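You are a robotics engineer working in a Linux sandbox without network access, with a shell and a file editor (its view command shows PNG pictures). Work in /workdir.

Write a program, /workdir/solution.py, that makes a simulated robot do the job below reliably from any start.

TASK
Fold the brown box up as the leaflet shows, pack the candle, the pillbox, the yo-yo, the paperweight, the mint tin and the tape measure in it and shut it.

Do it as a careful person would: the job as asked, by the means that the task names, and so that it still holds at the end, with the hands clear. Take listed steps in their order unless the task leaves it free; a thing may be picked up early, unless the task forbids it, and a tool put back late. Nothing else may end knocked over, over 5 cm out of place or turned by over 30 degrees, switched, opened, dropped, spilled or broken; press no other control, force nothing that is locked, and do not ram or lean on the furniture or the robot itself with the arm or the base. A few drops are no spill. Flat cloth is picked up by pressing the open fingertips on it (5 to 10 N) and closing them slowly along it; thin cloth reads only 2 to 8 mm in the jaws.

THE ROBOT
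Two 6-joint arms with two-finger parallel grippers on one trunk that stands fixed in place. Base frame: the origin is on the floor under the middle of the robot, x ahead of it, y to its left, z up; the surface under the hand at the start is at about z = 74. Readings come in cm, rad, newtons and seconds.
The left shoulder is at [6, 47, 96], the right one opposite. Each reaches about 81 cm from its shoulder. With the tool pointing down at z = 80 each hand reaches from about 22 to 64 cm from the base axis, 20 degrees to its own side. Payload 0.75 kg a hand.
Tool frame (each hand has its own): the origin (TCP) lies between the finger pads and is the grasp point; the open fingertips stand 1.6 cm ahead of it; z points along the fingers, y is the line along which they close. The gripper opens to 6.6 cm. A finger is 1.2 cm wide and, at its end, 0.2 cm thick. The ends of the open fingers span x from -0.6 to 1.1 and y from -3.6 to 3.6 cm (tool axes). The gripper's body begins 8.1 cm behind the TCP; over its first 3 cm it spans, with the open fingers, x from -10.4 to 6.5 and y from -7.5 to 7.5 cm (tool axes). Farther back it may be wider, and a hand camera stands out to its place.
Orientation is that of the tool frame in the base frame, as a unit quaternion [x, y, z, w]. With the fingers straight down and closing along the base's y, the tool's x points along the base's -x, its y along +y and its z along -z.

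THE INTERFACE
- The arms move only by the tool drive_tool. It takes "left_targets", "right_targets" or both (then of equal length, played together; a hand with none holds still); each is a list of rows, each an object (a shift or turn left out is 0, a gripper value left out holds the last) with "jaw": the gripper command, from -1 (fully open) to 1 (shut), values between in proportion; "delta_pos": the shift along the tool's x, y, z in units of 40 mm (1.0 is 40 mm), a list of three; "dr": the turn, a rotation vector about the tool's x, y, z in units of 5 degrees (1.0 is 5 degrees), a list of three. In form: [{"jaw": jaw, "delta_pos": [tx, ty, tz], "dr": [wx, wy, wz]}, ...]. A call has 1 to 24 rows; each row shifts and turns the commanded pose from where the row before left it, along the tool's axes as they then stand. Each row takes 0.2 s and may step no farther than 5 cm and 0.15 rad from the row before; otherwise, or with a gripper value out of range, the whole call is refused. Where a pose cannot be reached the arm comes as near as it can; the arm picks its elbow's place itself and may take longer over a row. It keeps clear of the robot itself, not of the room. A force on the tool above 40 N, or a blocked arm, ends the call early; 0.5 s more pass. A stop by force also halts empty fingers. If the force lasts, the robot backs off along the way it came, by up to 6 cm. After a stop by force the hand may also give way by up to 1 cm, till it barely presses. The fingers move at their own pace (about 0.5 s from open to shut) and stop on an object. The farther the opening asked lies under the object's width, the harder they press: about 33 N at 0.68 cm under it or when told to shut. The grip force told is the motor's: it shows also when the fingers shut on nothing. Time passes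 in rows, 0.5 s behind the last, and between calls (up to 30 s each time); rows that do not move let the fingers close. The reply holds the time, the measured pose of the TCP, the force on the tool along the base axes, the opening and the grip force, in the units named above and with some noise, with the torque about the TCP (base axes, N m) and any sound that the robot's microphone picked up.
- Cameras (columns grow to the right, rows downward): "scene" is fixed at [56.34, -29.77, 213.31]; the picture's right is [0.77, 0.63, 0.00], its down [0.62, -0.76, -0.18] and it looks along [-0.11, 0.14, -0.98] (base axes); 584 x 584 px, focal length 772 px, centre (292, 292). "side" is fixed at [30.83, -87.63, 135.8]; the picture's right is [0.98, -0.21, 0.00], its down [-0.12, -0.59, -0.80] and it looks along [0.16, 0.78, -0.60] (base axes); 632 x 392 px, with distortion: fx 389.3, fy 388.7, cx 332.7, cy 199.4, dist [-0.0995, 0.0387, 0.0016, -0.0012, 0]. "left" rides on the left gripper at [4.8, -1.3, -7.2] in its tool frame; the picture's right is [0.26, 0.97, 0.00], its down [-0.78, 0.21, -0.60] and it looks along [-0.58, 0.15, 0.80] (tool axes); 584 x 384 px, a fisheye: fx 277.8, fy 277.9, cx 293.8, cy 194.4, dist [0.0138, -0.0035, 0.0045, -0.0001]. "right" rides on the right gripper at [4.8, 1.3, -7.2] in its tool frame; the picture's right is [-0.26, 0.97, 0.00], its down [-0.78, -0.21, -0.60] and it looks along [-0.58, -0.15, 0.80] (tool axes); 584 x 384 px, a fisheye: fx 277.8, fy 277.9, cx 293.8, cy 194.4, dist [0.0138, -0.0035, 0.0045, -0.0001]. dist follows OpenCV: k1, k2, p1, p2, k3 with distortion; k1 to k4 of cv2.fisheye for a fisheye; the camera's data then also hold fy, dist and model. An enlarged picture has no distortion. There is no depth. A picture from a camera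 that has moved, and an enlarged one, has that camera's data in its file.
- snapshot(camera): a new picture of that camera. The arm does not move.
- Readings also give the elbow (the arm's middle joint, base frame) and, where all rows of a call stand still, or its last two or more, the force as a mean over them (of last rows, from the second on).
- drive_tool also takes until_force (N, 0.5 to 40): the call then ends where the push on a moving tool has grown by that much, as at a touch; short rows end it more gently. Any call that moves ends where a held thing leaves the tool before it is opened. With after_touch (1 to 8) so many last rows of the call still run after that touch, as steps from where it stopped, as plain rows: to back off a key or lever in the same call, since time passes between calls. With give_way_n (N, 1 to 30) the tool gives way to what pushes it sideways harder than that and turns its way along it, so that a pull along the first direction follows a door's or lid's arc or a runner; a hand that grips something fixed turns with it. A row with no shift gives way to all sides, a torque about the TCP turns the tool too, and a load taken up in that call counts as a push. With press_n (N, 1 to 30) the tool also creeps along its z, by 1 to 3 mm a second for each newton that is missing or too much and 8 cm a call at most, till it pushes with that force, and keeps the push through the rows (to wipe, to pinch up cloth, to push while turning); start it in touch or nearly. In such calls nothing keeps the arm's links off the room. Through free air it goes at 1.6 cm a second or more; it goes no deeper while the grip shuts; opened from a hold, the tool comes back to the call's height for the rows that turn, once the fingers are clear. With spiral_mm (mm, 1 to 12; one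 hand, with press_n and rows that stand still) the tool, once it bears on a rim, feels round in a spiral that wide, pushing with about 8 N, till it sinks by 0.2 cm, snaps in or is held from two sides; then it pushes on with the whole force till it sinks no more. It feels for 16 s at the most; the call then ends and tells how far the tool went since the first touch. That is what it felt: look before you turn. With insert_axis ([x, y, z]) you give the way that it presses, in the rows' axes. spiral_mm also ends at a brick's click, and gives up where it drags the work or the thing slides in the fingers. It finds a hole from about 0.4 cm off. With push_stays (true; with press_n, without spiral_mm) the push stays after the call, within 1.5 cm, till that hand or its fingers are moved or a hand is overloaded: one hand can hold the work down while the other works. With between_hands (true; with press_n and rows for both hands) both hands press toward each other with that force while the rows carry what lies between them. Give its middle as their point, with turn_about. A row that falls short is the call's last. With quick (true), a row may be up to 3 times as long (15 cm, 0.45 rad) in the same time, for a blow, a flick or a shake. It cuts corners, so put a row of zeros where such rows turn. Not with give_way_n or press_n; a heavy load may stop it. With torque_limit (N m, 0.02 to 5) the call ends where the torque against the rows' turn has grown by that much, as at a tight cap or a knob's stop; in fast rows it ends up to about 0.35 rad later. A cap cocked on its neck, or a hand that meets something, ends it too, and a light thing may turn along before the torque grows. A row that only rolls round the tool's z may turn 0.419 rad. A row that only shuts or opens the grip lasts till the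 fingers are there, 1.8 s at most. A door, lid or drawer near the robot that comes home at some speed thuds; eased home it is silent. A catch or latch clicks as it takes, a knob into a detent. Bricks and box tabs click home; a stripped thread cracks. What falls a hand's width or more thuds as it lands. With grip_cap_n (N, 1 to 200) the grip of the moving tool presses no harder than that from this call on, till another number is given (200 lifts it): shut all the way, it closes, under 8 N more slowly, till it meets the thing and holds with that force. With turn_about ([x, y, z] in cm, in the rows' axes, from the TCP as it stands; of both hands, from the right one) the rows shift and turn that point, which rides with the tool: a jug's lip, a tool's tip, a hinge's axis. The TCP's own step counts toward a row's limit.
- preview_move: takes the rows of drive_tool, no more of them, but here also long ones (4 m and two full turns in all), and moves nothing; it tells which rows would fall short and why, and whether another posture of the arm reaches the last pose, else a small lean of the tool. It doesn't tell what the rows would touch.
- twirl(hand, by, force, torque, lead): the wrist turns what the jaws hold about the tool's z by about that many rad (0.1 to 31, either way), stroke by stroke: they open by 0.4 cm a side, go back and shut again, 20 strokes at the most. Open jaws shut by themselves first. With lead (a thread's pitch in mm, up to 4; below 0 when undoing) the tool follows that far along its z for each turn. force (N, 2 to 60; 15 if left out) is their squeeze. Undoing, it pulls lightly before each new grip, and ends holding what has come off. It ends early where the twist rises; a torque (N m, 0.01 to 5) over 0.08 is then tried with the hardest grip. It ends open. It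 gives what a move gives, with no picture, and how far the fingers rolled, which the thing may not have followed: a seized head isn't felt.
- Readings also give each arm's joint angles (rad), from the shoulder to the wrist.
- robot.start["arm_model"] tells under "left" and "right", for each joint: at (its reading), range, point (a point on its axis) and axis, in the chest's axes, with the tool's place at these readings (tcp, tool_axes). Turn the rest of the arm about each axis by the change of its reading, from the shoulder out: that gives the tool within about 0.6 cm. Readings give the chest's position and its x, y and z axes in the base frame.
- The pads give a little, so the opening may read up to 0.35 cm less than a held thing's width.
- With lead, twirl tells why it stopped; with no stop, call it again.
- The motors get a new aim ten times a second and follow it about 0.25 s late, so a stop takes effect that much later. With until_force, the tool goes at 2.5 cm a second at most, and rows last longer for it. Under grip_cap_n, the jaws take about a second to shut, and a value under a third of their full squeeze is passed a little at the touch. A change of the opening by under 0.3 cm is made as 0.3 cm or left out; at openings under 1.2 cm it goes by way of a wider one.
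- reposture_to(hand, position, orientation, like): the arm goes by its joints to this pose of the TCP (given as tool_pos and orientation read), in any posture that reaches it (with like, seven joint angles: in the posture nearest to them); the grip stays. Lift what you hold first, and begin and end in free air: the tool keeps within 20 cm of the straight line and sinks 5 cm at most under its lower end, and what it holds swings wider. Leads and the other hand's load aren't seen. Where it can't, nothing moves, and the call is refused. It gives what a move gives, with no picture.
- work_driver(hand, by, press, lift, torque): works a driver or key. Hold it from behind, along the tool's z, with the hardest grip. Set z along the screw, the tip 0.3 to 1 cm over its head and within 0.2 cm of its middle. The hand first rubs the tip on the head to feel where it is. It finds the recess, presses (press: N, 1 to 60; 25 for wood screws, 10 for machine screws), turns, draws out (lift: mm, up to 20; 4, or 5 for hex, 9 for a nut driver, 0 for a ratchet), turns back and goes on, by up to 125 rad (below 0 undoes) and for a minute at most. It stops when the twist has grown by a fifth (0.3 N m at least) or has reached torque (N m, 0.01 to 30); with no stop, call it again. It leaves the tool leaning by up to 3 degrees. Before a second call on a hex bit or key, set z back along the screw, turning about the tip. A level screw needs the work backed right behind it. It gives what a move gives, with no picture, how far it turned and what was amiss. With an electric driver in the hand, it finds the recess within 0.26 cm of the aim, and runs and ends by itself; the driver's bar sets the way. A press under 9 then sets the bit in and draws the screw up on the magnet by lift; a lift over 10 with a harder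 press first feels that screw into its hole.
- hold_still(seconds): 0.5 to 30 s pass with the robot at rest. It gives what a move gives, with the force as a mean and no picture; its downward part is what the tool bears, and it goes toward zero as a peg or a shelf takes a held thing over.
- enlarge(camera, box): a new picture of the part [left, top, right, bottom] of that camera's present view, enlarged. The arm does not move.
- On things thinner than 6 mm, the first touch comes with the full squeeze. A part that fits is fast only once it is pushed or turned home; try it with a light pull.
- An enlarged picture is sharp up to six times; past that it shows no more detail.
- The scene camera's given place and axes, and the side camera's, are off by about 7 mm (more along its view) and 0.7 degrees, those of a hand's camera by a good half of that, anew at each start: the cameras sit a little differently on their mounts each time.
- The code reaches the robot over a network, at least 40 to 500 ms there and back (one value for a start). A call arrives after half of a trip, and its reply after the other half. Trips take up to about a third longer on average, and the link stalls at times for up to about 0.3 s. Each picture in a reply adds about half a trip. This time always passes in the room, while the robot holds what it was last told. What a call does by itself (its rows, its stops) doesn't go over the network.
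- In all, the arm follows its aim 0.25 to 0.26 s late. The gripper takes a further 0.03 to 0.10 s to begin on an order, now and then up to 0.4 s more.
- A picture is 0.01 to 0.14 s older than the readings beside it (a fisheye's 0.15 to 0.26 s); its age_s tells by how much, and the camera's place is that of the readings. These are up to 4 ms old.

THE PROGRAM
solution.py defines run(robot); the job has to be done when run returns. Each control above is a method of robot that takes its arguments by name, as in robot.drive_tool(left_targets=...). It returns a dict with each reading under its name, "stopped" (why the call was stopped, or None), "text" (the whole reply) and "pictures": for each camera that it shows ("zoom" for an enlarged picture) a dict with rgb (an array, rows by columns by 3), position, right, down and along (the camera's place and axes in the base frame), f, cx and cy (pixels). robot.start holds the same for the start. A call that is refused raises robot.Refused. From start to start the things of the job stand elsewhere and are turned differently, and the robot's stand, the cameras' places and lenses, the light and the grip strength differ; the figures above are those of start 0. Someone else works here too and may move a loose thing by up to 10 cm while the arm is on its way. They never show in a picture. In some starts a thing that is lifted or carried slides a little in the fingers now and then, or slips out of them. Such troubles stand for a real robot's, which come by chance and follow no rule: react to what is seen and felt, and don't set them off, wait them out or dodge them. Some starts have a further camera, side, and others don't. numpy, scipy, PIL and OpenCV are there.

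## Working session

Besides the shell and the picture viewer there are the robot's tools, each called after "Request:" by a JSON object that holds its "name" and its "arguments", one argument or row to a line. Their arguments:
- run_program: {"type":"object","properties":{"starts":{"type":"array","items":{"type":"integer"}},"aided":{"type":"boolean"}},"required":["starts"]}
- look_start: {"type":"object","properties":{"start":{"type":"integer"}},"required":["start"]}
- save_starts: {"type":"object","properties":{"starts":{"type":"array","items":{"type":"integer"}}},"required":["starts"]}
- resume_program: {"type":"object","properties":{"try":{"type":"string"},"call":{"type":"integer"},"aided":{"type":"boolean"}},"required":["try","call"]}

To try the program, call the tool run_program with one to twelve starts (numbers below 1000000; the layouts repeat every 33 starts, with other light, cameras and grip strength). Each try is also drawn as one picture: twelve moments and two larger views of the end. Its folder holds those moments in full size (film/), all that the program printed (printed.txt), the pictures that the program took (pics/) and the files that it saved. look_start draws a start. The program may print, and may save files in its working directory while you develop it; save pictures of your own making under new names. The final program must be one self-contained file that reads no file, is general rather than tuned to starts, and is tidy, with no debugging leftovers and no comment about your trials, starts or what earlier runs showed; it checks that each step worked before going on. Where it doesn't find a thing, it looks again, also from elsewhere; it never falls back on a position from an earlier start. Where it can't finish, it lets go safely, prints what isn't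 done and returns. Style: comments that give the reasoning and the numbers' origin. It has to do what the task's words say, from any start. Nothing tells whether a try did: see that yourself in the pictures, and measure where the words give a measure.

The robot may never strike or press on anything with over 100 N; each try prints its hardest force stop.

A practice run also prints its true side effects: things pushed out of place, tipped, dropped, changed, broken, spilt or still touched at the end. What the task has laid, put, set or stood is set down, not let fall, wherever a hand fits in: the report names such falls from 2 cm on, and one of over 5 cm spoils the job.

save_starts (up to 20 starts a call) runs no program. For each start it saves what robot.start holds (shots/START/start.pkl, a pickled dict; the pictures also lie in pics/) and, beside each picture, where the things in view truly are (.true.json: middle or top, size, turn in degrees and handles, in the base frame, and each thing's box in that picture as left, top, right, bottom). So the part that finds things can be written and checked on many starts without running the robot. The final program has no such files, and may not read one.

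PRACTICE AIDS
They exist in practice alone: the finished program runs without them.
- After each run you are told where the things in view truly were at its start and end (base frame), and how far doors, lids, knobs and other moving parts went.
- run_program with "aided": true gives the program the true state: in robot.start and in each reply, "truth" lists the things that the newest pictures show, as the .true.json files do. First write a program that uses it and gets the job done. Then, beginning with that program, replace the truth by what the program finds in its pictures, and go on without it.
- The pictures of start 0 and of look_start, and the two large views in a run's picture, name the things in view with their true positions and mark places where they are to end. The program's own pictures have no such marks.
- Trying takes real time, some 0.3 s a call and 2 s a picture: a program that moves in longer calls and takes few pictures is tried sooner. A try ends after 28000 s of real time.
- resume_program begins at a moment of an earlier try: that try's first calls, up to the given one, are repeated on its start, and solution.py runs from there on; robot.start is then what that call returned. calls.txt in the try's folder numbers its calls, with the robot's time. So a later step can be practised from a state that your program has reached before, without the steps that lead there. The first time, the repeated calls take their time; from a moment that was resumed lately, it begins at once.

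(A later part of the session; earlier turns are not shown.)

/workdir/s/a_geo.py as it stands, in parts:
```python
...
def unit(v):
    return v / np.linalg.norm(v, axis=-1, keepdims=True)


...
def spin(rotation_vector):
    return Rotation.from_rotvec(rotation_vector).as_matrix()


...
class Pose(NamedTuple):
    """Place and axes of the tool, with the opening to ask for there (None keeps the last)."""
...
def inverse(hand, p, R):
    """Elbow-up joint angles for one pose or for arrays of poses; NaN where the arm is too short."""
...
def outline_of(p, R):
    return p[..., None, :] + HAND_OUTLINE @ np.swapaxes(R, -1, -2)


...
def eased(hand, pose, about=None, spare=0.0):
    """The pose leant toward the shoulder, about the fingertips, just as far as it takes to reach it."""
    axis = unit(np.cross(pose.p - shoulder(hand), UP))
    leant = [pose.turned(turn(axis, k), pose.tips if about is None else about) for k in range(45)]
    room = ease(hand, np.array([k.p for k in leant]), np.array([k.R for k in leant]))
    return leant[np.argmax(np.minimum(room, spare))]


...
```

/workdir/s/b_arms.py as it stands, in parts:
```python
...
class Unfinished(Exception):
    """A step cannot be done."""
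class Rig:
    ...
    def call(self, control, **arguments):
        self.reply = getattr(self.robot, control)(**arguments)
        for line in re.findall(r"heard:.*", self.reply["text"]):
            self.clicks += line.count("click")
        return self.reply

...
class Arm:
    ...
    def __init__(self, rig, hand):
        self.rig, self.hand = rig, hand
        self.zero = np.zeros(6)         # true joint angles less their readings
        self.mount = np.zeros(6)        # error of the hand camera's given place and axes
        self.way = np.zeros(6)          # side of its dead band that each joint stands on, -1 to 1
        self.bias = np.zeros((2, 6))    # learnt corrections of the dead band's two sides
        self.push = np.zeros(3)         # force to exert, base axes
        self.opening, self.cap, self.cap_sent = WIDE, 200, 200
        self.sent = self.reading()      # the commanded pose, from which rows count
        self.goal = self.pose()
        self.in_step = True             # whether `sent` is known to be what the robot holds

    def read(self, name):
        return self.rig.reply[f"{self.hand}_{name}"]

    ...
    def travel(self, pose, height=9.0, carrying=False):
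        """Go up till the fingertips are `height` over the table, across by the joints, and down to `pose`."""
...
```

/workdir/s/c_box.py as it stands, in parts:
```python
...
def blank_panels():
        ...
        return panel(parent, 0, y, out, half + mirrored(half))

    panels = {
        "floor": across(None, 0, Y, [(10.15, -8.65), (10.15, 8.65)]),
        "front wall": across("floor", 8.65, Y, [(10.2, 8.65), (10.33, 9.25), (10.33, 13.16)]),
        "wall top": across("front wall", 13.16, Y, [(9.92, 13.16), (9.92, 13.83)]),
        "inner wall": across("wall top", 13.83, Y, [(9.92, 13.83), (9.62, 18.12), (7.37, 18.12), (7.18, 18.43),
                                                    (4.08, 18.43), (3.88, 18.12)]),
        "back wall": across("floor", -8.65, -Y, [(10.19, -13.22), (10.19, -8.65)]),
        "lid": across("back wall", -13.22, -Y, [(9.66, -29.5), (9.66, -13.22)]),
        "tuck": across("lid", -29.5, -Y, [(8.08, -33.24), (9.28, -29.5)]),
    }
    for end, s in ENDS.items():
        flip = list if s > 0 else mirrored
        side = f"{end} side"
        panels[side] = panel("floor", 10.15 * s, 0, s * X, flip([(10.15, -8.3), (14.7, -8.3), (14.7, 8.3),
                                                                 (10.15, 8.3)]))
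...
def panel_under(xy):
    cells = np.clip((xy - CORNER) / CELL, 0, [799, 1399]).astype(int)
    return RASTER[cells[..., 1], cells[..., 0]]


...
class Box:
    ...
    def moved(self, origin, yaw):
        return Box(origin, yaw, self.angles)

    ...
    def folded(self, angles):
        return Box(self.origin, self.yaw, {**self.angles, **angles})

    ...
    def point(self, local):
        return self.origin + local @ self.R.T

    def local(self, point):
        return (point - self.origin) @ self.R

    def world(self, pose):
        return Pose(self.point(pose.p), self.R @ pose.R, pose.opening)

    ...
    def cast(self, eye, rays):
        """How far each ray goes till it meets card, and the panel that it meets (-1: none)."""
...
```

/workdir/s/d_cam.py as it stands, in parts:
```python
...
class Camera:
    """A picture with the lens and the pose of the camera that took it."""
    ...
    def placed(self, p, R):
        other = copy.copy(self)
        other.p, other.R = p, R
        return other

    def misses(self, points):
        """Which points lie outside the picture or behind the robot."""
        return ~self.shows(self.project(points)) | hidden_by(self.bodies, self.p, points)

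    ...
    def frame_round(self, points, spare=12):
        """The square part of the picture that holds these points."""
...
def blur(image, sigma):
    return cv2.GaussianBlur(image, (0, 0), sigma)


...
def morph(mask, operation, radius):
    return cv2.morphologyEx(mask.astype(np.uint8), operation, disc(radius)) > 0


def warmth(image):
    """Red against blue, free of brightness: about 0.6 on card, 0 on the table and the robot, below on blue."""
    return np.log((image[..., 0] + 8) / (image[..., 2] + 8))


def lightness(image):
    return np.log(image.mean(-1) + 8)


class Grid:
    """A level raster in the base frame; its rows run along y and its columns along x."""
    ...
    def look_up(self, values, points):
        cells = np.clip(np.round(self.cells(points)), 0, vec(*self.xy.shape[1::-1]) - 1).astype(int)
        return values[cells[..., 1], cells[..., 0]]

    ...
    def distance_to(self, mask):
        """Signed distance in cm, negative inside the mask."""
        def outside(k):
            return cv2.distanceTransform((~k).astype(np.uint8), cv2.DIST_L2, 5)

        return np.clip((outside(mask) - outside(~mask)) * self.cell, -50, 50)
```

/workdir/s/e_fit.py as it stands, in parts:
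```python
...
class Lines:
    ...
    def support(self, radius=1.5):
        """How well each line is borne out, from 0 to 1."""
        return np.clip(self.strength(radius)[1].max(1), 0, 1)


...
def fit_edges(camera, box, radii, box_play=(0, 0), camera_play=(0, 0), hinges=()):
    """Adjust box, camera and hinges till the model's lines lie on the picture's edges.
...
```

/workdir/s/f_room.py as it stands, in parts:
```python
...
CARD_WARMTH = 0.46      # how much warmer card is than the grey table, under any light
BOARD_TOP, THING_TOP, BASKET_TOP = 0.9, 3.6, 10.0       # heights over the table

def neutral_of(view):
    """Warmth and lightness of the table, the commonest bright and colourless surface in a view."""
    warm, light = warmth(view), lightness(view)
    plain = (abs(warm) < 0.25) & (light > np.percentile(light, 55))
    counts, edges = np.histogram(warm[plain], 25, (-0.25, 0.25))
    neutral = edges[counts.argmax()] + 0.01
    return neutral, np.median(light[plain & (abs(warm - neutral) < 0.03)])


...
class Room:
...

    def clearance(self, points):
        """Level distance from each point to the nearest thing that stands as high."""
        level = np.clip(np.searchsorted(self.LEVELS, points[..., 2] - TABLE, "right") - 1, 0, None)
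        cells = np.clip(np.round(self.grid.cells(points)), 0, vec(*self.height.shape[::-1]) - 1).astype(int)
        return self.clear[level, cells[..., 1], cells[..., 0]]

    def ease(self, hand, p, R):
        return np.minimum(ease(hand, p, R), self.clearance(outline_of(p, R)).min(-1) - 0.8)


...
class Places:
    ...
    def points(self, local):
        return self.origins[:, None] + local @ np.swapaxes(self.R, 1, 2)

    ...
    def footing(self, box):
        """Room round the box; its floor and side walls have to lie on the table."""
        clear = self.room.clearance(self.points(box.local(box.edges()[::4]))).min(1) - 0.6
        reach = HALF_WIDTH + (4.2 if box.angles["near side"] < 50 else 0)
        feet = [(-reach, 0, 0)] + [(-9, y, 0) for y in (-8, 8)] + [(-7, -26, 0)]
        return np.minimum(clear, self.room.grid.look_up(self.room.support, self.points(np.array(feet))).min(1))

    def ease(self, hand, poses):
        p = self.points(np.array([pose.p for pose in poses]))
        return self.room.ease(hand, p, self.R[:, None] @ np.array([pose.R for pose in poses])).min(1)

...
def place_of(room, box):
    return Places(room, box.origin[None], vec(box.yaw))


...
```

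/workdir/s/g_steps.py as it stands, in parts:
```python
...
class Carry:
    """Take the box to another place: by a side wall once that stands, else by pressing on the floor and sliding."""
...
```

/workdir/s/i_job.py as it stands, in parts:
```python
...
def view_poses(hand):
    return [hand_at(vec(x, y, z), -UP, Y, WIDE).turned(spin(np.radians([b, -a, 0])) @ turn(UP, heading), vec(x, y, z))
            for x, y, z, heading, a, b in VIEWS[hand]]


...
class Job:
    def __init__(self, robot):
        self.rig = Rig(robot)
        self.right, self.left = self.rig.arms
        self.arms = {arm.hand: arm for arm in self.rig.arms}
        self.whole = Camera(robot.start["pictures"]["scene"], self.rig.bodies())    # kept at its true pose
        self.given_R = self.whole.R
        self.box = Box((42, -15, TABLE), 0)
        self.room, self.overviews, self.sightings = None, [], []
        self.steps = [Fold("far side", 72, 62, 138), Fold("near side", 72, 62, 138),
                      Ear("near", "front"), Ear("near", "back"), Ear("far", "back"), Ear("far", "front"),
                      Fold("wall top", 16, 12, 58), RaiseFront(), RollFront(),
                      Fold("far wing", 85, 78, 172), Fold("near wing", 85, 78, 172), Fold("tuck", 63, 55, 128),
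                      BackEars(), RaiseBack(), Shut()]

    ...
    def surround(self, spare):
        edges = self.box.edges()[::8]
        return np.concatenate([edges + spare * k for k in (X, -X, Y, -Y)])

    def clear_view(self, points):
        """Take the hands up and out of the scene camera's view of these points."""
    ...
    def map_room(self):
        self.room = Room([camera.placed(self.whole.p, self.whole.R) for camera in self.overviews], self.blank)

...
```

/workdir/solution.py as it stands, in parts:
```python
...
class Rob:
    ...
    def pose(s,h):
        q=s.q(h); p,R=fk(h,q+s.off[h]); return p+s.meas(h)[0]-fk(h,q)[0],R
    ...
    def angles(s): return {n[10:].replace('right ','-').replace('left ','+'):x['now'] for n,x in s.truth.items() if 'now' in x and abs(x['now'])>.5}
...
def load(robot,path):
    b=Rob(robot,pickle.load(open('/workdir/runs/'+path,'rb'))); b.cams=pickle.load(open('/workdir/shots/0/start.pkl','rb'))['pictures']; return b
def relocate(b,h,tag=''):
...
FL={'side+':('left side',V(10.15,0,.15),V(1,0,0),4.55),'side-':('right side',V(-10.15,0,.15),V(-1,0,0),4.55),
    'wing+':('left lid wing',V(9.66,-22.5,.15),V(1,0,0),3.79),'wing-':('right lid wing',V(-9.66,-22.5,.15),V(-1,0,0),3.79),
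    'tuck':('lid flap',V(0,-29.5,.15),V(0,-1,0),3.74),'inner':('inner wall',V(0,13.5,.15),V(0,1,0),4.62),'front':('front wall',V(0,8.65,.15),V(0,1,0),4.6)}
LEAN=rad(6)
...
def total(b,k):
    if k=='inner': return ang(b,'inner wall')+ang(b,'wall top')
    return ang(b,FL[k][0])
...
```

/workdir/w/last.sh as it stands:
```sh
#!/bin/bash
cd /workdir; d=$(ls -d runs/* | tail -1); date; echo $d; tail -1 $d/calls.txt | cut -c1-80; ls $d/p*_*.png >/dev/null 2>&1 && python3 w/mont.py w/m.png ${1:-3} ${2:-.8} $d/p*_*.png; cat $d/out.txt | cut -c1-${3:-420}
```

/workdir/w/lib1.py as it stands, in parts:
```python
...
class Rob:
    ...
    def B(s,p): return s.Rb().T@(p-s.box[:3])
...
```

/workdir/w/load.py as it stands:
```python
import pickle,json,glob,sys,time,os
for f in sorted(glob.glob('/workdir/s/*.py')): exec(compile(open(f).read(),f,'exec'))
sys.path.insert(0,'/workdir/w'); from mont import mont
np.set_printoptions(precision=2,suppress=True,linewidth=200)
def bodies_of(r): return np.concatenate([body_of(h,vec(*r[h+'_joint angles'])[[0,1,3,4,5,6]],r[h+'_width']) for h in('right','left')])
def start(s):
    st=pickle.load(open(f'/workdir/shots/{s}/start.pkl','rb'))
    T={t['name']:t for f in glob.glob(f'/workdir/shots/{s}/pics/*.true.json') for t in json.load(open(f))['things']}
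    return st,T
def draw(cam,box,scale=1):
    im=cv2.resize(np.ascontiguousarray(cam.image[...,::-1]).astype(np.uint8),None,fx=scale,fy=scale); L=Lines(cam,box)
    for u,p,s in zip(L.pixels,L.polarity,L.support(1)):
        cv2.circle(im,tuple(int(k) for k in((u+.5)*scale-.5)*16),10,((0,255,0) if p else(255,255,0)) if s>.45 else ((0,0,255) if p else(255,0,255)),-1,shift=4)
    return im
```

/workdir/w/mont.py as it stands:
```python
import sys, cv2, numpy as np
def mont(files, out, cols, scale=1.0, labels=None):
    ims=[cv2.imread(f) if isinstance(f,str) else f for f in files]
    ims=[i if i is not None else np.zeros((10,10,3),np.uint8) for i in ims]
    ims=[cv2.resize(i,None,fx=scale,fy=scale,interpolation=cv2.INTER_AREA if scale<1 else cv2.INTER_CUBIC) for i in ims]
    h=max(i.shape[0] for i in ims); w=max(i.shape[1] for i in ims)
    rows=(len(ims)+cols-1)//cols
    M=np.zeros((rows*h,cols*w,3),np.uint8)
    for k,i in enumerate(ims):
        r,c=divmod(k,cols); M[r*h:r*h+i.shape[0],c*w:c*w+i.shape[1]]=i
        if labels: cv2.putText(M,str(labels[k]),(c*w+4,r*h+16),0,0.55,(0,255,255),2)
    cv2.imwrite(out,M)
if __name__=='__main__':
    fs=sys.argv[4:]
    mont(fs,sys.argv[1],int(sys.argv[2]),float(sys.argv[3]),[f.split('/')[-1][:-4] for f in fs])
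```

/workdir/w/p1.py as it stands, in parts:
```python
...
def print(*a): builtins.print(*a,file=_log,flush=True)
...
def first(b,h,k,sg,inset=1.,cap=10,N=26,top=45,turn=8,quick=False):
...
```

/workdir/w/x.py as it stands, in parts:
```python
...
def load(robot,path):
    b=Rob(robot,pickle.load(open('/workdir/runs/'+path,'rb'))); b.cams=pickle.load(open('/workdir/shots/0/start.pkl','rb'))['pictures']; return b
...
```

View /workdir/w/m.png

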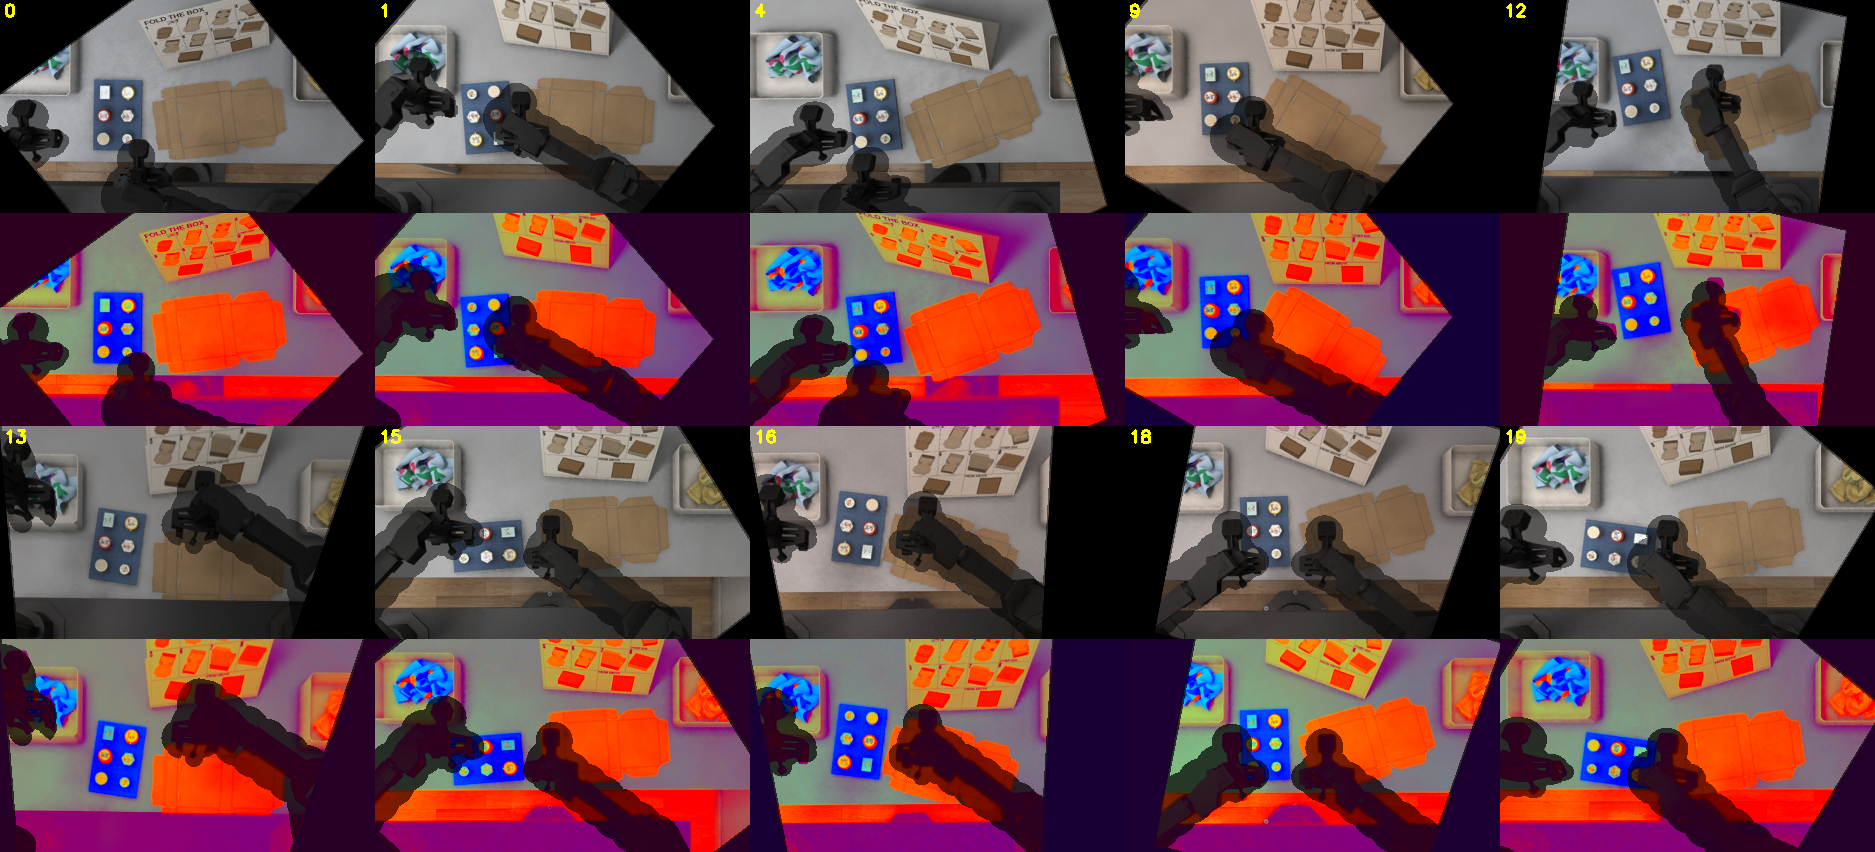

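```bash
cd /workdir; python3 - <<'E'
s=open('s/f_room.py').read()
i=s.index('def neutral_of'); j=s.index('    def clearance(self')
s=s[:i]+'''def neutral_of(view, seen):
    """Warmth and lightness of the table, the commonest bright and colourless surface in a view."""
    warm, light = warmth(view)[seen], lightness(view)[seen]
    plain = (abs(warm) < 0.25) & (light > np.percentile(light, 35))
    counts, edges = np.histogram(warm[plain], 25, (-0.25, 0.25))
    common = plain & (abs(warm - edges[counts.argmax()] - 0.01) < 0.03)
    return np.median(warm[common]), np.median(light[common])


def find_box(camera, box, turns):
    """Slide the box's silhouette over the card-coloured parts of the table, turned by each of `turns`."""
    grid = Grid((0, -90), (90, 45), 0.5)
    view, seen = grid.view(camera, TABLE), ~camera.misses(grid.points(TABLE))
    neutral, table_light = neutral_of(view, seen)
    card = np.clip((warmth(view) - neutral) / CARD_WARMTH * 2 - 1, -1, 1)
    card[~seen | ((card < 0) & (lightness(view) < table_light - 0.7))] = 0      # the robot hides what lies there
    patch = Grid(box.origin[:2] - 40, box.origin[:2] + 40.1, grid.cell)
    shape = box.cast(camera.p, unit(patch.points(TABLE) - camera.p))[1] >= 0
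    rim = morph(shape, cv2.MORPH_DILATE, 4) & ~shape
    # The rim weighs as much as the shape, so a stretch of wooden floor scores nothing.
    template = (shape / shape.sum() - rim / rim.sum()).astype(np.float32)
    best = (-np.inf,)
    for angle in turns:
        turned = cv2.warpAffine(template, cv2.getRotationMatrix2D((80, 80), -float(angle), 1), (161, 161))
        score = cv2.filter2D(card.astype(np.float32), -1, turned, borderType=cv2.BORDER_CONSTANT)
        cell = np.unravel_index(score.argmax(), score.shape)
        best = max(best, (score[cell], *grid.xy[cell], angle))
    score, x, y, angle = best
    return box.moved((x, y, TABLE), (box.yaw + angle + 180) % 360 - 180), score


def parts_of(mask):
    """The connected parts of a mask, largest first."""
    count, labels, stats, _ = cv2.connectedComponentsWithStats(mask.astype(np.uint8))
    return [labels == k for k in sorted(range(1, count), key=lambda k: -stats[k, cv2.CC_STAT_AREA])]


def filled(shape, corners):
    return cv2.fillPoly(np.zeros(shape, np.uint8), [np.round(corners).astype(np.int32)], 1) > 0


def points_of(mask):
    return cv2.findNonZero(mask.astype(np.uint8))


class Room:
    """Where the table ends and how high the things on it stand."""
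    LEVELS = vec(0, 1.6, 4.2, 7, 10.6, 15, 20)

    def __init__(self, cameras, blank):
        """The pictures differ in where the arms stand; the brightest of them shows each spot."""
        grid = self.grid = Grid((5, -85), (90, 65), 0.4)
        views = np.array([grid.view(camera, TABLE) for camera in cameras])
        behind = np.array([camera.misses(grid.points(TABLE)) for camera in cameras])
        brightest = (np.array([blur(lightness(view), 2) for view in views]) - 9 * behind).argmax(0)
        view, seen = np.take_along_axis(views, brightest[None, ..., None], 0)[0], ~behind.all(0)
        neutral, table_light = neutral_of(view, seen)
        warm, light = blur(warmth(view), 1) - neutral, lightness(view) - table_light
        on_blank = morph(panel_under(blank.local(grid.points(TABLE))[..., :2]) >= 0, cv2.MORPH_DILATE, 5)

        blue = parts_of(morph(seen & (warm < -0.25) & (abs(grid.xy[..., 1] - 10) < 28), cv2.MORPH_CLOSE, 1))
        if not blue:
            raise Unfinished("the board is not in view")
        board = filled(seen.shape, cv2.boxPoints(cv2.minAreaRect(points_of(blue[0]))))
        self.off_board = grid.distance_to(board)
        open_ground = morph(seen, cv2.MORPH_ERODE, 2) & ~on_blank & (self.off_board > 1.5)

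        # The table's near edge runs along y, where grey gives way to wooden floor or to the robot's dark stand.
        grey = (abs(warm) < 0.08) & (light > -0.45)
        votes = (np.where(grey, 1, -1) * open_ground)[abs(grid.xy[:, 0, 1]) < 45].sum(0)
        self.edge = grid.xy[0, np.cumsum(votes[:90]).argmin(), 0]

        # Leaflet and baskets are cream-coloured, a little warmer than the table even where that is shaded.
        standing = open_ground & (abs(warm) > 0.055) & (grid.xy[..., 0] > self.edge + 2)
        self.height = np.select([self.off_board < -1.8, board], [THING_TOP, BOARD_TOP], 0.0)
        brown = morph(warm > 0.2, cv2.MORPH_OPEN, 2)
        for part in parts_of(morph(morph(standing, cv2.MORPH_OPEN, 1), cv2.MORPH_CLOSE, 2)):
            if part.sum() * grid.cell ** 2 > 25:
                part = filled(part.shape, cv2.convexHull(points_of(part)))
                if len(parts_of(part & brown)) > 4:
                    # The leaflet, known by its many drawings, leans back: it rises by 1.3 cm a cm at most.
                    self.height[part] = (1 + 1.3 * grid.cell * np.cumsum(part, axis=1))[part]
                else:
                    self.height[morph(part, cv2.MORPH_DILATE, 3)] = BASKET_TOP
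        self.clear = np.array([grid.distance_to(self.height > max(level - 0.6, 0)) for level in self.LEVELS])

'''+s[j:]
s=s.replace("self.room.grid.look_up(self.room.support, self.points(np.array(feet))).min(1))","self.points(np.array(feet))[..., 0].min(1) - self.room.edge)")
open('s/f_room.py','w').write(s)
E
cat > w/t3.py <<'E'
exec(open('/workdir/w/load.py').read())
ims=[]
for s in range(20):
    st,T=start(s); c=Camera(st['pictures']['scene'],bodies_of(st)); t0=time.time()
    b=T['brown box']; B,sc=find_box(c,Box((42,-15,74),0),np.arange(-180,180,3)); t1=time.time()
    r=Room([c],B); print(s,round(sc,2),B.origin[:2]-b['centre'][:2],round((B.yaw-b['yaw'])%360-180,1),round(r.edge,1),end=' | ')
    v=r.grid.view(c,74)[...,::-1]*.7; v[...,2]+=np.clip(r.height,0,12)*10; v[...,1]+=(r.grid.xy[...,0]>r.edge)*40; v[...,0]+=(r.height>12)*80
    ims.append(np.clip(v,0,255).astype(np.uint8)[::-1,::-1].transpose(1,0,2).copy())
mont(ims,'w/m.png',5,1,list(range(20)))
E
python3 w/t3.py
```

```text
0 1.72 [ 0.6 -0.3] -2.0 25.0 | 1 1.2 [ 0.5 -1.2] -3.0 24.6 | 2 0.94 [-1.   0.9] 1.0 23.8 | 3 0.91 [12.8 62.3] 14.0 40.6 | 4 1.67 [0.3 1.2] 1.0 24.6 | 5 1.29 [2.5 0.3] -2.0 27.0 | 6 1.45 [ 0.5 -0.1] 1.0 24.6 | 7 0.88 [-0.2 -0.4] 1.0 24.2 | 8 1.49 [ 1.  -0.5] -1.0 25.0 | 9 1.1 [-0.1  1.2] 0.0 23.8 | 10 0.84 [1.6 0.5] 2.0 25.4 | 11 1.25 [-0.3 -0.6] -1.0 24.6 | 12 1.16 [ 1.7 -2.1] 1.0 21.8 | 13 0.84 [ 0.9 -1.5] -2.0 21.0 | 14 0.73 [-0.5  1.6] 2.0 24.6 | 15 1.26 [0.  2.1] -1.0 29.4 | 16 0.7 [-0.4  0.8] 1.0 23.8 | 17 1.29 [1.  0.4] 0.0 25.4 | 18 1.3 [-0.8 -0.5] 0.0 28.6 | 19 1.29 [1.  0.3] -2.0 29.8 | 
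```

View /workdir/w/m.png

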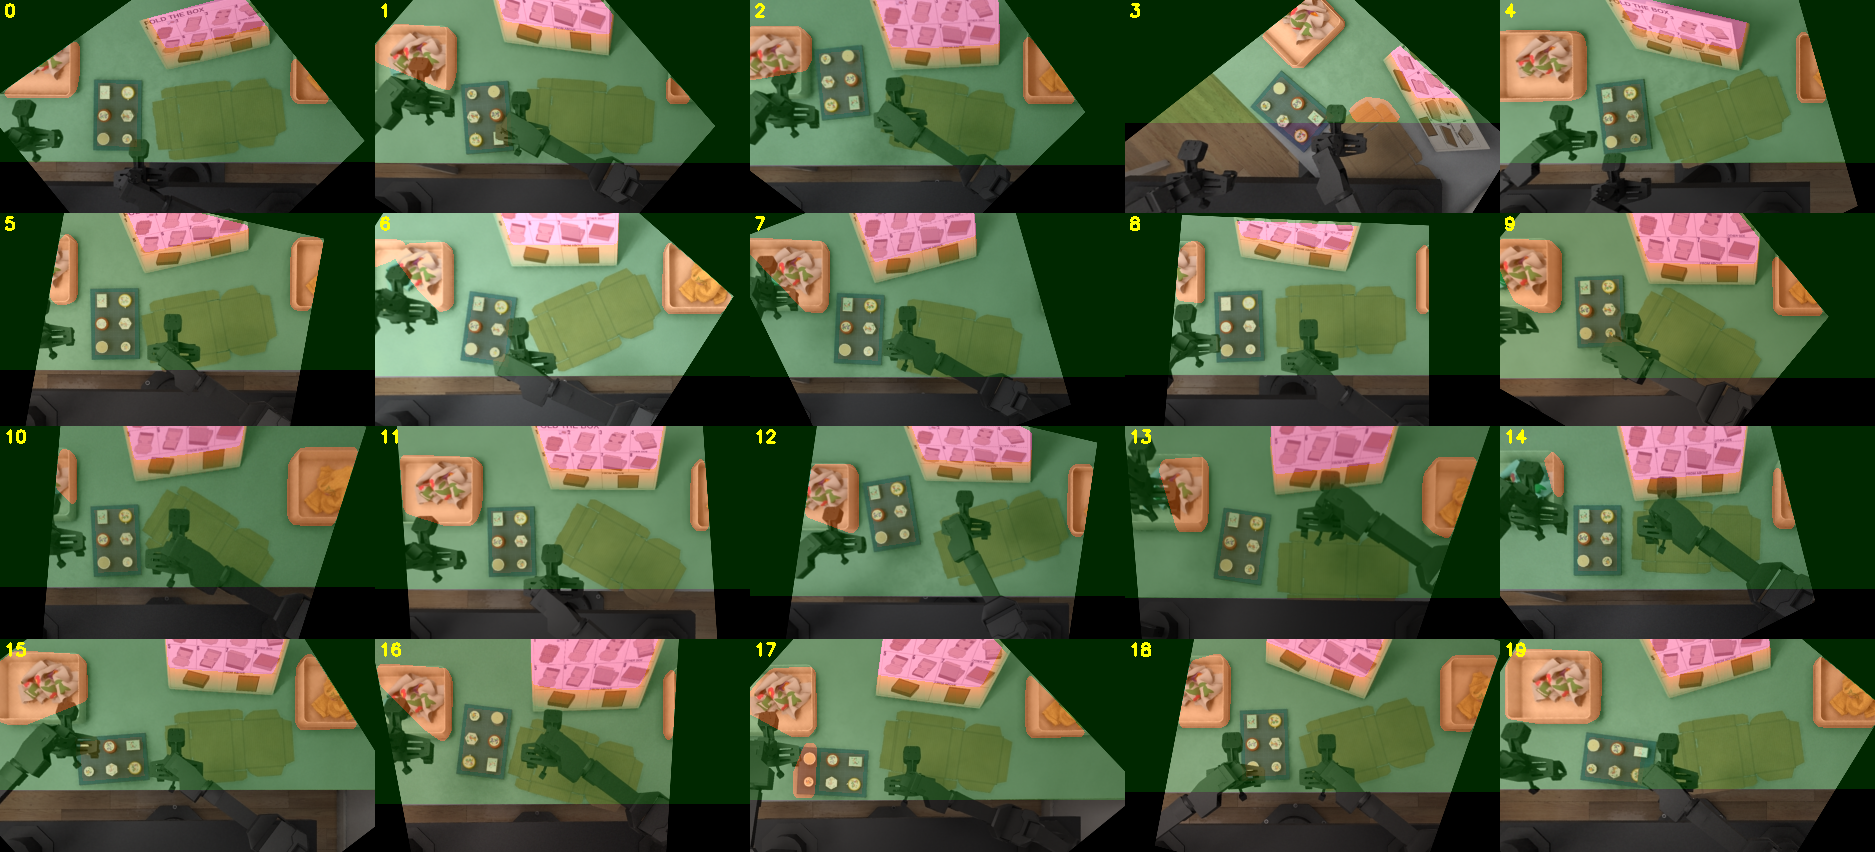

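```bash
cd /workdir; python3 - <<'E'
def sub(path,a,b):
    s=open(path).read(); assert s.count(a)==1,(path,a,s.count(a)); open(path,'w').write(s.replace(a,b))
sub('s/f_room.py',' & (abs(grid.xy[..., 1] - 10) < 28)','')
sub('s/f_room.py','''        # The table's near edge runs along y, where grey gives way to wooden floor or to the robot's dark stand.
        grey = (abs(warm) < 0.08) & (light > -0.45)
        votes = (np.where(grey, 1, -1) * open_ground)[abs(grid.xy[:, 0, 1]) < 45].sum(0)
        self.edge = grid.xy[0, np.cumsum(votes[:90]).argmin(), 0]
''','''        # The table's near edge is the line that best parts its grey from the wooden floor and the robot's stand.
        near = open_ground & (abs(grid.xy[..., 1]) < 45) & (grid.xy[..., 0] < 55)
        votes, lines = np.where((abs(warm) < 0.12) & (light > -0.45), 1, -1)[near], []
        for heading in range(-70, 71, 2):
            inward = vec(cos(heading), sin(heading))
            below, marks = np.histogram(grid.xy[near] @ inward, np.arange(0, 40, grid.cell), weights=votes)
            lines.append((np.cumsum(below).min() + votes[grid.xy[near] @ inward < 0].sum(),
                          marks[np.cumsum(below).argmin() + 1], *inward))
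        self.edge = vec(*min(lines)[1:])
''')
sub('s/f_room.py','(grid.xy[..., 0] > self.edge + 2)','(self.support(grid.xy) > 2)')
sub('s/f_room.py','''    def clearance(self''','''    def support(self, points):
        """How far inside the table's edge the points lie."""
        return points[..., :2] @ self.edge[1:] - self.edge[0]

    def clearance(self''')
sub('s/f_room.py',"self.points(np.array(feet))[..., 0].min(1) - self.room.edge)","self.room.support(self.points(np.array(feet))).min(1))")
sub('w/t3.py','round(r.edge,1)','r.edge')
sub('w/t3.py','(r.grid.xy[...,0]>r.edge)','(r.support(r.grid.xy)>0)')
E
python3 w/t3.py
cat > w/dev.py <<'E'


# =============================================================== DEV
import pickle, builtins, traceback, time, os
np.set_printoptions(precision=2, suppress=True, linewidth=200)
_log = open('out.txt', 'w')
def print(*a): builtins.print(*a, file=_log, flush=True)
def tname(h): return 'brown box ' + h.replace('far', 'left').replace('near', 'right').replace('wing', 'lid wing').replace('tuck', 'lid flap')
def short(h): return {'front wall': 'F', 'wall top': 'T', 'inner wall': 'I', 'back wall': 'B', 'lid': 'L', 'tuck': 'K'}.get(h) or ''.join(w[0] for w in h.split())
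_call = Rig.call
def call(self, control, **k):
    r = _call(self, control, **k); self.n = getattr(self, 'n', 0) + 1
    if 'truth' in r:
        self.newest = {x['name'] for x in r['truth']}; self.truth = {**getattr(self, 'truth', {}), **{x['name']: x for x in r['truth']}}
    if r.get('stopped'): print('   STOP', self.n, r['stopped'][:110])
    for l in re.findall(r'heard:.*', r['text']): print('   ', self.n, l[:80])
    return r
Rig.call = call
_pic = Rig.picture
def picture(self, camera, part=None):
    c = _pic(self, camera, part); c.raw = dict(next(iter(self.reply['pictures'].values()))); c.name = camera; return c
Rig.picture = picture
def keep(c): return dict(raw=c.raw, p=c.p, R=c.R, bodies=c.bodies, name=c.name)
def plain(b): return (b.origin, b.yaw, dict(b.angles))
ARM = ('zero', 'mount', 'way', 'bias', 'push', 'opening', 'cap', 'cap_sent', 'in_step')
class Dev(Job):
    def __init__(self, robot):
        self.k = 0; self.tb = None; self.data = None
        if not RESUME:
            super().__init__(robot); self.whole.raw = robot.start['pictures']['scene']; self.whole.name = 'scene'; self.rig.n = 0
            self.rig.truth = {x['name']: x for x in robot.start.get('truth', [])}; return
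        s = pickle.load(open('/workdir/runs/' + RESUME, 'rb')); robot.start['pictures'] = {'scene': s['whole']['raw']}
        super().__init__(robot); cam = lambda d: Camera(d['raw'], d['bodies']).placed(d['p'], d['R'])
        self.whole = cam(s['whole']); self.whole.raw = s['whole']['raw']; self.whole.name = 'scene'
        self.box, self.blank = Box(*s['box']), Box(*s['blank']); self.tb = s['tb']; self.saved = s['overviews']
        self.overviews = [cam(d) for d in s['overviews']]; self.map_room()
        names = [k.name for k in self.steps]; self.steps = self.steps[names.index(s['step']):]
        self.rig.n, self.rig.truth, self.rig.clicks = s['n'], s['truth'], s['clicks']
        for h, a in self.arms.items():
            a.__dict__.update(s[h][0]); a.sent, a.goal = Pose(*s[h][1]), Pose(*s[h][2])
    def mark(self, step):
        s = dict(whole=keep(self.whole), box=plain(self.box), blank=plain(self.blank), tb=self.tb, step=step.name, n=self.rig.n, truth=self.rig.truth, clicks=self.rig.clicks,
                 overviews=self.saved if RESUME else [keep(c) for c in self.overviews])
        for h, a in self.arms.items(): s[h] = ({k: getattr(a, k) for k in ARM}, tuple(a.sent), tuple(a.goal))
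        pickle.dump(s, open(f'state_{self.rig.n}.pkl', 'wb'))
    def true_box(self):
        T = self.rig.truth; t = T['brown box']; b = Box((*t['centre'][:2], TABLE), t['yaw'] % 360 - 180, {h: T.get(tname(h), {}).get('now', 0) for h in HINGES})
        if tname('lid') in T:
            p = b.local(vec(*T[tname('lid')]['pivot'])); a = np.degrees(np.arctan2(p[2] - .15, -8.65 - p[1])); b.angles['back wall'] = a if a > 4 else 0
        return b
    def store(self, kind, c, **more):
        self.k += 1
        pickle.dump(dict(kind=kind, cam=keep(c), box=plain(self.box), truth=self.rig.truth, newest=getattr(self.rig, 'newest', None), n=self.rig.n, tb=self.tb, **more), open(f'd{self.k:03d}_{kind}.pkl', 'wb'))
    def scene(self, points=None):
        self.last = super().scene(points); return self.last
    def hand_view(self, arm):
        r = super().hand_view(arm); self.last = r[0]; return r
    def look(self, hinges=()):
        before = plain(self.box); err = None
        try: super().look(hinges)
        except Unfinished as e:
            err = e
            if not TRUST: self.store('look', self.last, before=before, hinges=hinges); raise
        c = self.last; txt = lambda h: f'{short(h)}{self.box.angles[h]:.0f}'
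        wanted = [k for h in hinges for k in {'front wall': ['front wall', 'wall top', 'inner wall'], 'wall top': ['wall top', 'inner wall'], 'back wall': ['lid']}.get(h, [h])]
        if not self.rig.truth:
            self.store('look', c, before=before, hinges=hinges); print(f'  look {self.rig.n} t{self.rig.reply["time_s"]:.0f}', self.box.origin[:2].round(1), round(self.box.yaw, 1), ' '.join(txt(h) for h in HINGES if self.box.angles[h] > 4)); return
        fresh = set(self.rig.newest)
        for h in wanted:
            if tname(h) not in fresh:
                b = self.true_box().folded({k: self.box.angles[k] for k in [h]}); self.rig.picture('scene', self.whole.frame_round(b.edges()[EDGE_PANEL == NAMES.index(h)])); fresh |= self.rig.newest
        t = self.true_box(); d = np.r_[self.box.origin[:2] - t.origin[:2], self.box.yaw - t.yaw]
        self.store('look', c, before=before, hinges=hinges, fresh=fresh, true=plain(t))
        fr = lambda h: tname('lid' if h == 'back wall' else h) in fresh
        print(f'  look {self.rig.n} t{self.rig.reply["time_s"]:.0f}', t.origin[:2], round(t.yaw), 'err', d.round(1), ' '.join(f'{txt(h)}/{t.angles[h]:.0f}' for h in HINGES if fr(h) and (h in wanted or (h == 'back wall' and h in hinges) or abs(t.angles[h] - self.box.angles[h]) > 3)), err or '')
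        if TRUST:
            if self.tb is None or not self.steps or not hasattr(self, 'begun'): self.tb = d
            if np.abs(d - self.tb).max() > .5: self.box = self.box.moved(t.origin + vec(*self.tb[:2], 0), t.yaw + self.tb[2])
            self.box = self.box.folded({h: t.angles[h] if fr(h) else before[2][h] for h in HINGES})
    def glance(self, arm):
        try: super().glance(arm); s = None
        except Snag as e: s = e
        c = self.last; f = fit_edges(c, self.box, (10, 6, 4, 3), camera_play=(0.25, 0.5)); self.store('glance', c)
        tip = arm.pose().tips; d = f.camera.p + f.camera.R @ c.R.T @ (tip - c.p) - tip
        print('   glance', arm.hand[0], f.count, round(f.share, 2), d.round(1), s or '')
        if s and not TRUST: raise s
    def note(self, text):
        if not self.rig.truth: return
        c = self.rig.picture('scene', self.whole.frame_round(self.box.point(vec(0, 3, 5) + np.array([[-12, -10, 0], [12, 10, 0], [-12, 10, 0], [12, -10, 0]])))); t = self.true_box()
        print('    ', text, ' '.join(f'{short(h)}{t.angles[h]:.0f}' for h in HINGES if tname(h) in self.rig.newest or h == 'back wall'), self.box.local(t.origin)[:2].round(1), 'tilt', self.rig.truth['brown box'].get('tilt'),
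              'err', (self.right.pose().p - self.right.goal.p).round(1), self.box.local(self.left.pose().tips).round(1))
    def calibrate(self, arm):
        super().calibrate(arm); print('cal', arm.hand, len(self.sightings), np.degrees(arm.zero), arm.mount[:3], 't', self.rig.reply['time_s'])
    def prepare(self):
        if not RESUME: super().prepare()
        self.begun = True
    def way(self, need):
        w = super().way(need); print('   way', need.hand[0], w, round(place_of(self.room, self.box).ease(need.hand, need.ways[w])[0], 1)); return w
    def work_through(self, step, later):
        self.mark(step); print('STEP', self.rig.n, step.name)
        if step.name == UNTIL: raise SystemExit
        super().work_through(step, later)
_carry = Carry.run
def carry_run(self, job, place): print('  carry to', place.origin[:2], place.yaw); _carry(self, job, place)
Carry.run = carry_run
def run(robot):
    try: Dev(robot).run()
    except SystemExit: pass
    except Exception: print(traceback.format_exc()[-900:])
E
cat > w/build.sh <<'E'
#!/bin/bash
# build.sh [TRUST] [RESUME] [UNTIL]
cd /workdir; cat s/*.py w/dev.py > solution.py
printf 'TRUST=%s\nRESUME="%s"\nUNTIL="%s"\n' "${1:-1}" "$2" "$3" >> solution.py
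python3 -c "exec(open('/workdir/solution.py').read())"; rm -f out.txt
E
chmod +x w/build.sh; w/build.sh 1 "" "turning the near front ear in"
```

```text
0 1.72 [ 0.6 -0.3] -2.0 [24.8  1.   0. ] | 1 1.2 [ 0.5 -1.2] -3.0 [24.8  1.   0. ] | 2 0.94 [-1.   0.9] 1.0 [23.6  1.   0. ] | 3 0.91 [12.8 62.3] 14.0 [39.6   0.98  0.21] | 4 1.67 [0.3 1.2] 1.0 [24.8  1.   0. ] | 5 1.29 [2.5 0.3] -2.0 [27.2  1.   0. ] | 6 1.45 [ 0.5 -0.1] 1.0 [24.8  1.   0. ] | 7 0.88 [-0.2 -0.4] 1.0 [24.4  1.   0. ] | 8 1.49 [ 1.  -0.5] -1.0 [25.2  1.   0. ] | 9 1.1 [-0.1  1.2] 0.0 [24.  1.  0.] | 10 0.84 [1.6 0.5] 2.0 [25.6  1.   0. ] | 11 1.25 [-0.3 -0.6] -1.0 [24.4  1.   0. ] | 12 1.16 [ 1.7 -2.1] 1.0 [22.  1.  0.] | 13 0.84 [ 0.9 -1.5] -2.0 [21.2  1.   0. ] | 14 0.73 [-0.5  1.6] 2.0 [24.4  1.   0. ] | 15 1.26 [0.  2.1] -1.0 [29.6  1.   0. ] | 16 0.7 [-0.4  0.8] 1.0 [24.  1.  0.] | 17 1.29 [1.  0.4] 0.0 [25.2  1.   0. ] | 18 1.3 [-0.8 -0.5] 0.0 [28.4  1.   0. ] | 19 1.29 [1.  0.3] -2.0 [30.  1.  0.] | 
```

Request:
{"name": "run_program", "arguments": {
  "starts": [0],
  "aided": true
}}

```text
start 0: the program ran to its end; ended at 1 s after 1 calls; force stops 0; side effects: none; picture: runs/052_start0/film.png
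truly, at the start (base frame, cm): brown box middle [41.4, -15.2, 74.1], turned -172.0 degrees; candle middle [34.2, 22.2, 76.2], turned -90.0 degrees; brown box inside top [41.5, -15.3, 74.3], turned -172.0 degrees; pillbox middle [34.2, 13.2, 75.8], turned -90.0 degrees; yo-yo middle [43.2, 22.1, 76.2], turned -90.0 degrees; paperweight middle [43.2, 13.1, 75.9], turned -90.0 degrees; mint tin middle [52.2, 22.1, 75.7], turned -90.0 degrees; tape measure middle [51.9, 13.1, 75.7], turned -90.0 degrees; blue kit board middle [43.2, 17.6, 74.4], turned -90.0 degrees; brown box right front ear middle [27.7, -5.7, 74.1], turned to -0.0 degrees (shut 90.0, open 0.0); brown box wall top middle [39.7, -1.8, 74.1], turned to -0.0 degrees (shut 90.0, open 0.0); brown box front wall middle [40.0, -4.3, 74.1], turned to -0.0 degrees (shut 90.0, open 0.0); brown box inner wall middle [39.3, 0.8, 74.1], turned to 0.0 degrees (shut 90.0, open 0.0); brown box right side middle [29.1, -16.8, 74.1], turned to 0.0 degrees (shut 90.0, open 0.0); brown box left front ear middle [52.3, -2.4, 74.1], turned to -0.0 degrees (shut 90.0, open 0.0); brown box right back ear middle [30.6, -27.6, 74.1], turned to 0.0 degrees (shut 90.0, open 0.0)
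truly, at the end (base frame, cm): brown box middle [41.4, -15.2, 74.1], turned -172.0 degrees; candle middle [34.2, 22.2, 76.2], turned -90.0 degrees; brown box inside top [41.5, -15.3, 74.3], turned -172.0 degrees; pillbox middle [34.2, 13.2, 75.8], turned -90.0 degrees; yo-yo middle [43.2, 22.1, 76.2], turned -90.0 degrees; paperweight middle [43.2, 13.1, 75.9], turned -90.0 degrees; mint tin middle [52.2, 22.1, 75.7], turned -90.0 degrees; tape measure middle [51.9, 13.1, 75.7], turned -90.0 degrees; blue kit board middle [43.2, 17.6, 74.4], turned -90.0 degrees; brown box right front ear middle [27.7, -5.7, 74.1], turned to -0.0 degrees (shut 90.0, open 0.0); brown box wall top middle [39.7, -1.8, 74.1], turned to -0.0 degrees (shut 90.0, open 0.0); brown box front wall middle [40.0, -4.3, 74.1], turned to -0.0 degrees (shut 90.0, open 0.0); brown box inner wall middle [39.3, 0.8, 74.1], turned to 0.0 degrees (shut 90.0, open 0.0); brown box right side middle [29.1, -16.8, 74.1], turned to 0.0 degrees (shut 90.0, open 0.0); brown box left front ear middle [52.3, -2.4, 74.1], turned to -0.0 degrees (shut 90.0, open 0.0); brown box right back ear middle [30.6, -27.6, 74.1], turned to 0.0 degrees (shut 90.0, open 0.0)
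truly, parts that move: brown box right front ear turns from 90 (shut) to 0 (open) degrees: -0 at the start, -0 to -0 on the way, -0 at the end; brown box wall top turns from 90 (shut) to 0 (open) degrees: -0 at the start, -0 to -0 on the way, -0 at the end; brown box front wall turns from 90 (shut) to 0 (open) degrees: -0 at the start, -0 to -0 on the way, -0 at the end; brown box inner wall turns from 90 (shut) to 0 (open) degrees: 0 at the start, 0 to 0 on the way, 0 at the end; brown box right side turns from 90 (shut) to 0 (open) degrees: 0 at the start, 0 to 0 on the way, 0 at the end; brown box left front ear turns from 90 (shut) to 0 (open) degrees: -0 at the start, -0 to -0 on the way, -0 at the end; brown box right back ear turns from 90 (shut) to 0 (open) degrees: 0 at the start, 0 to 0 on the way, 0 at the end
```

```bash
cd /workdir; w/last.sh
```

```text
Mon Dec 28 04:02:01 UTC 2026
runs/052_start0
1 0.7 s snapshot
 = _pic(self, camera, part); c.raw = dict(next(iter(self.reply['pictures'].values()))); c.name = camera; return c
  File "solution.py", line 244, in picture
    return Camera(picture, self.bodies())
                           ~~~~~~~~~~~^^
  File "solution.py", line 247, in bodies
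    return np.concatenate([arm.body() for arm in self.arms])
                           ~~~~~~~~^^
  File "solution.py", line 280, in body
    return body_of(self.hand, self.joints() + self.zero, self.read("width"))
                              ~~~~~~~~~~~^^
  File "solution.py", line 272, in joints
    return vec(*self.read("joint angles"))[[0, 1, 3, 4, 5, 6]]      # the third reading is no real joint
                ~~~~~~~~~^^^^^^^^^^^^^^^^
  File "solution.py", line 266, in read
    return self.rig.reply[f"{self.hand}_{name}"]
           ~~~~~~~~~~~~~~^^^^^^^^^^^^^^^^^^^^^^^
KeyError: 'right_joint angles'
```

```bash
cd /workdir; python3 - <<'E'
def sub(path,a,b):
    s=open(path).read(); assert s.count(a)==1,(path,a,s.count(a)); open(path,'w').write(s.replace(a,b))
sub('s/b_arms.py','''        self.reply = getattr(self.robot, control)(**arguments)
''','''        self.reply = {**self.reply, **getattr(self.robot, control)(**arguments)}      # pictures come without readings
''')
sub('w/dev.py',"if r.get('stopped'):","if control == 'drive_tool' and r.get('stopped'):")
E
cat > w/mock.py <<'E'
exec(open('/workdir/w/load.py').read())
class Robot:
    class Refused(Exception): pass
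    def __init__(s,st):
        s.start=st; s.r=dict(st); s.t=0; s.n=0; s.worst={}; s.tag=''; s.room=None
    def drive_tool(s,quick=False,grip_cap_n=None,**k):
        (key,rows),=k.items(); h=key[:-8]; p=vec(*s.r[h+'_tool_pos']); R=Rotation.from_quat(s.r[h+'_orientation']).as_matrix(); assert 1<=len(rows)<=24
        for r in rows:
            d=vec(*r['delta_pos'])*4; w=np.radians(vec(*r['dr'])*5); m=3 if quick else 1; assert np.linalg.norm(d)<=5*m and np.linalg.norm(w)<=.15*m
            p=p+R@d; R=R@spin(w); e=ease(h,p,R); c=s.room.clearance(outline_of(p,R)).min() if s.room else 9
            o=s.worst.get(s.tag,(9,9)); s.worst[s.tag]=(min(o[0],e),min(o[1],c))
        q=inverse(h,p,R); s.t+=.2*len(rows)+.8; s.n+=1
        s.r.update({h+'_tool_pos':p,h+'_orientation':Rotation.from_matrix(R).as_quat(),h+'_joint angles':np.insert(q,2,0),h+'_width':(1-r['jaw'])*3.3,h+'_ft_force':[0,0,30],'stopped':None,'text':'','time_s':s.t}); return s.r
    def hold_still(s,seconds): s.t+=seconds; return s.r
class Mock(Job):
    def survey(s):
        t=s.T['brown box']; s.box=s.blank=Box((*t['centre'][:2],74),t['yaw']%360-180); s.overviews=[s.whole]; s.map_room(); s.rig.robot.room=s.room
    def calibrate(s,arm):
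        ps=[eased(arm.hand,s.world(k),spare=1) for k in view_poses(arm.hand)]; ok=[p for p in ps if s.room.ease(arm.hand,p.p,p.R)>=0]; s.log.append(f'cal{len(ok)}'); s.rig.robot.tag='cal'
        for p in ok: arm.travel(p)
    def glance(s,arm): pass
    def way(s,need):
        w=super().way(need); e=place_of(s.room,s.box).ease(need.hand,need.ways[w])[0]
        if e<0: s.log.append(f'[{s.rig.robot.tag} {e:.1f}]')
        return w
    def work_through(s,step,later):
        s.step=step; s.rig.robot.tag=type(step).__name__[:6]+''.join(w[0] for w in step.name.split()[-3:]); super().work_through(step,later)
    def look(s,hinges=()):
        s.clear_view(s.surround(1)); A=s.box.angles; st=getattr(s,'step',None)
        if not hinges: return
        if isinstance(st,Fold): h=hinges[0]; A[h]=17 if A[h]<9 else 37 if A[h]<30 and st.bend_to>100 else st.wanted+6
        elif isinstance(st,Ear): A[hinges[1]]=65
        elif isinstance(st,RaiseFront): A.update({'front wall':41,'wall top':30})
        elif isinstance(st,RollFront): A.update({'front wall':90,'wall top':88,'inner wall':91,'far side':90,'near side':90,'far front ear':90,'near front ear':90}); s.rig.clicks=2
        elif isinstance(st,BackEars): A.update({h:92 for h in hinges})
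        elif isinstance(st,RaiseBack): A['back wall']=30
        elif isinstance(st,Shut): A.update({'back wall':90,'lid':90})
_c=Carry.run
def cr(self,job,place):
    job.log.append(f'{job.rig.robot.tag}>({place.origin[0]:.0f},{place.origin[1]:.0f},{place.yaw:.0f})'); t=job.rig.robot.tag; job.rig.robot.tag='carry'; _c(self,job,place); job.rig.robot.tag=t
Carry.run=cr
if __name__=='__main__':
  for n in map(int,sys.argv[1:]):
    st,T=start(n); r=Robot(st); j=Mock(r); j.T=T; j.log=[]; t0=time.time(); j.run()
    print(n,f't{r.t:.0f} n{r.n} cpu{time.time()-t0:.0f}',' '.join(j.log),'| BAD',' '.join(f'{k}:{a:.1f}/{b:.1f}' for k,(a,b) in r.worst.items() if a<-.8 or b<0))
E
python3 w/mock.py 0 2>&1 | tail -12
```

```text
0 t890 n435 cpu5 cal8 cal8 Earbei>(38,-19,8) RaiseFtfw>(36,-11,20) Foldtfw>(40,-7,4) | BAD Foldtfs:-1.5/4.7
```

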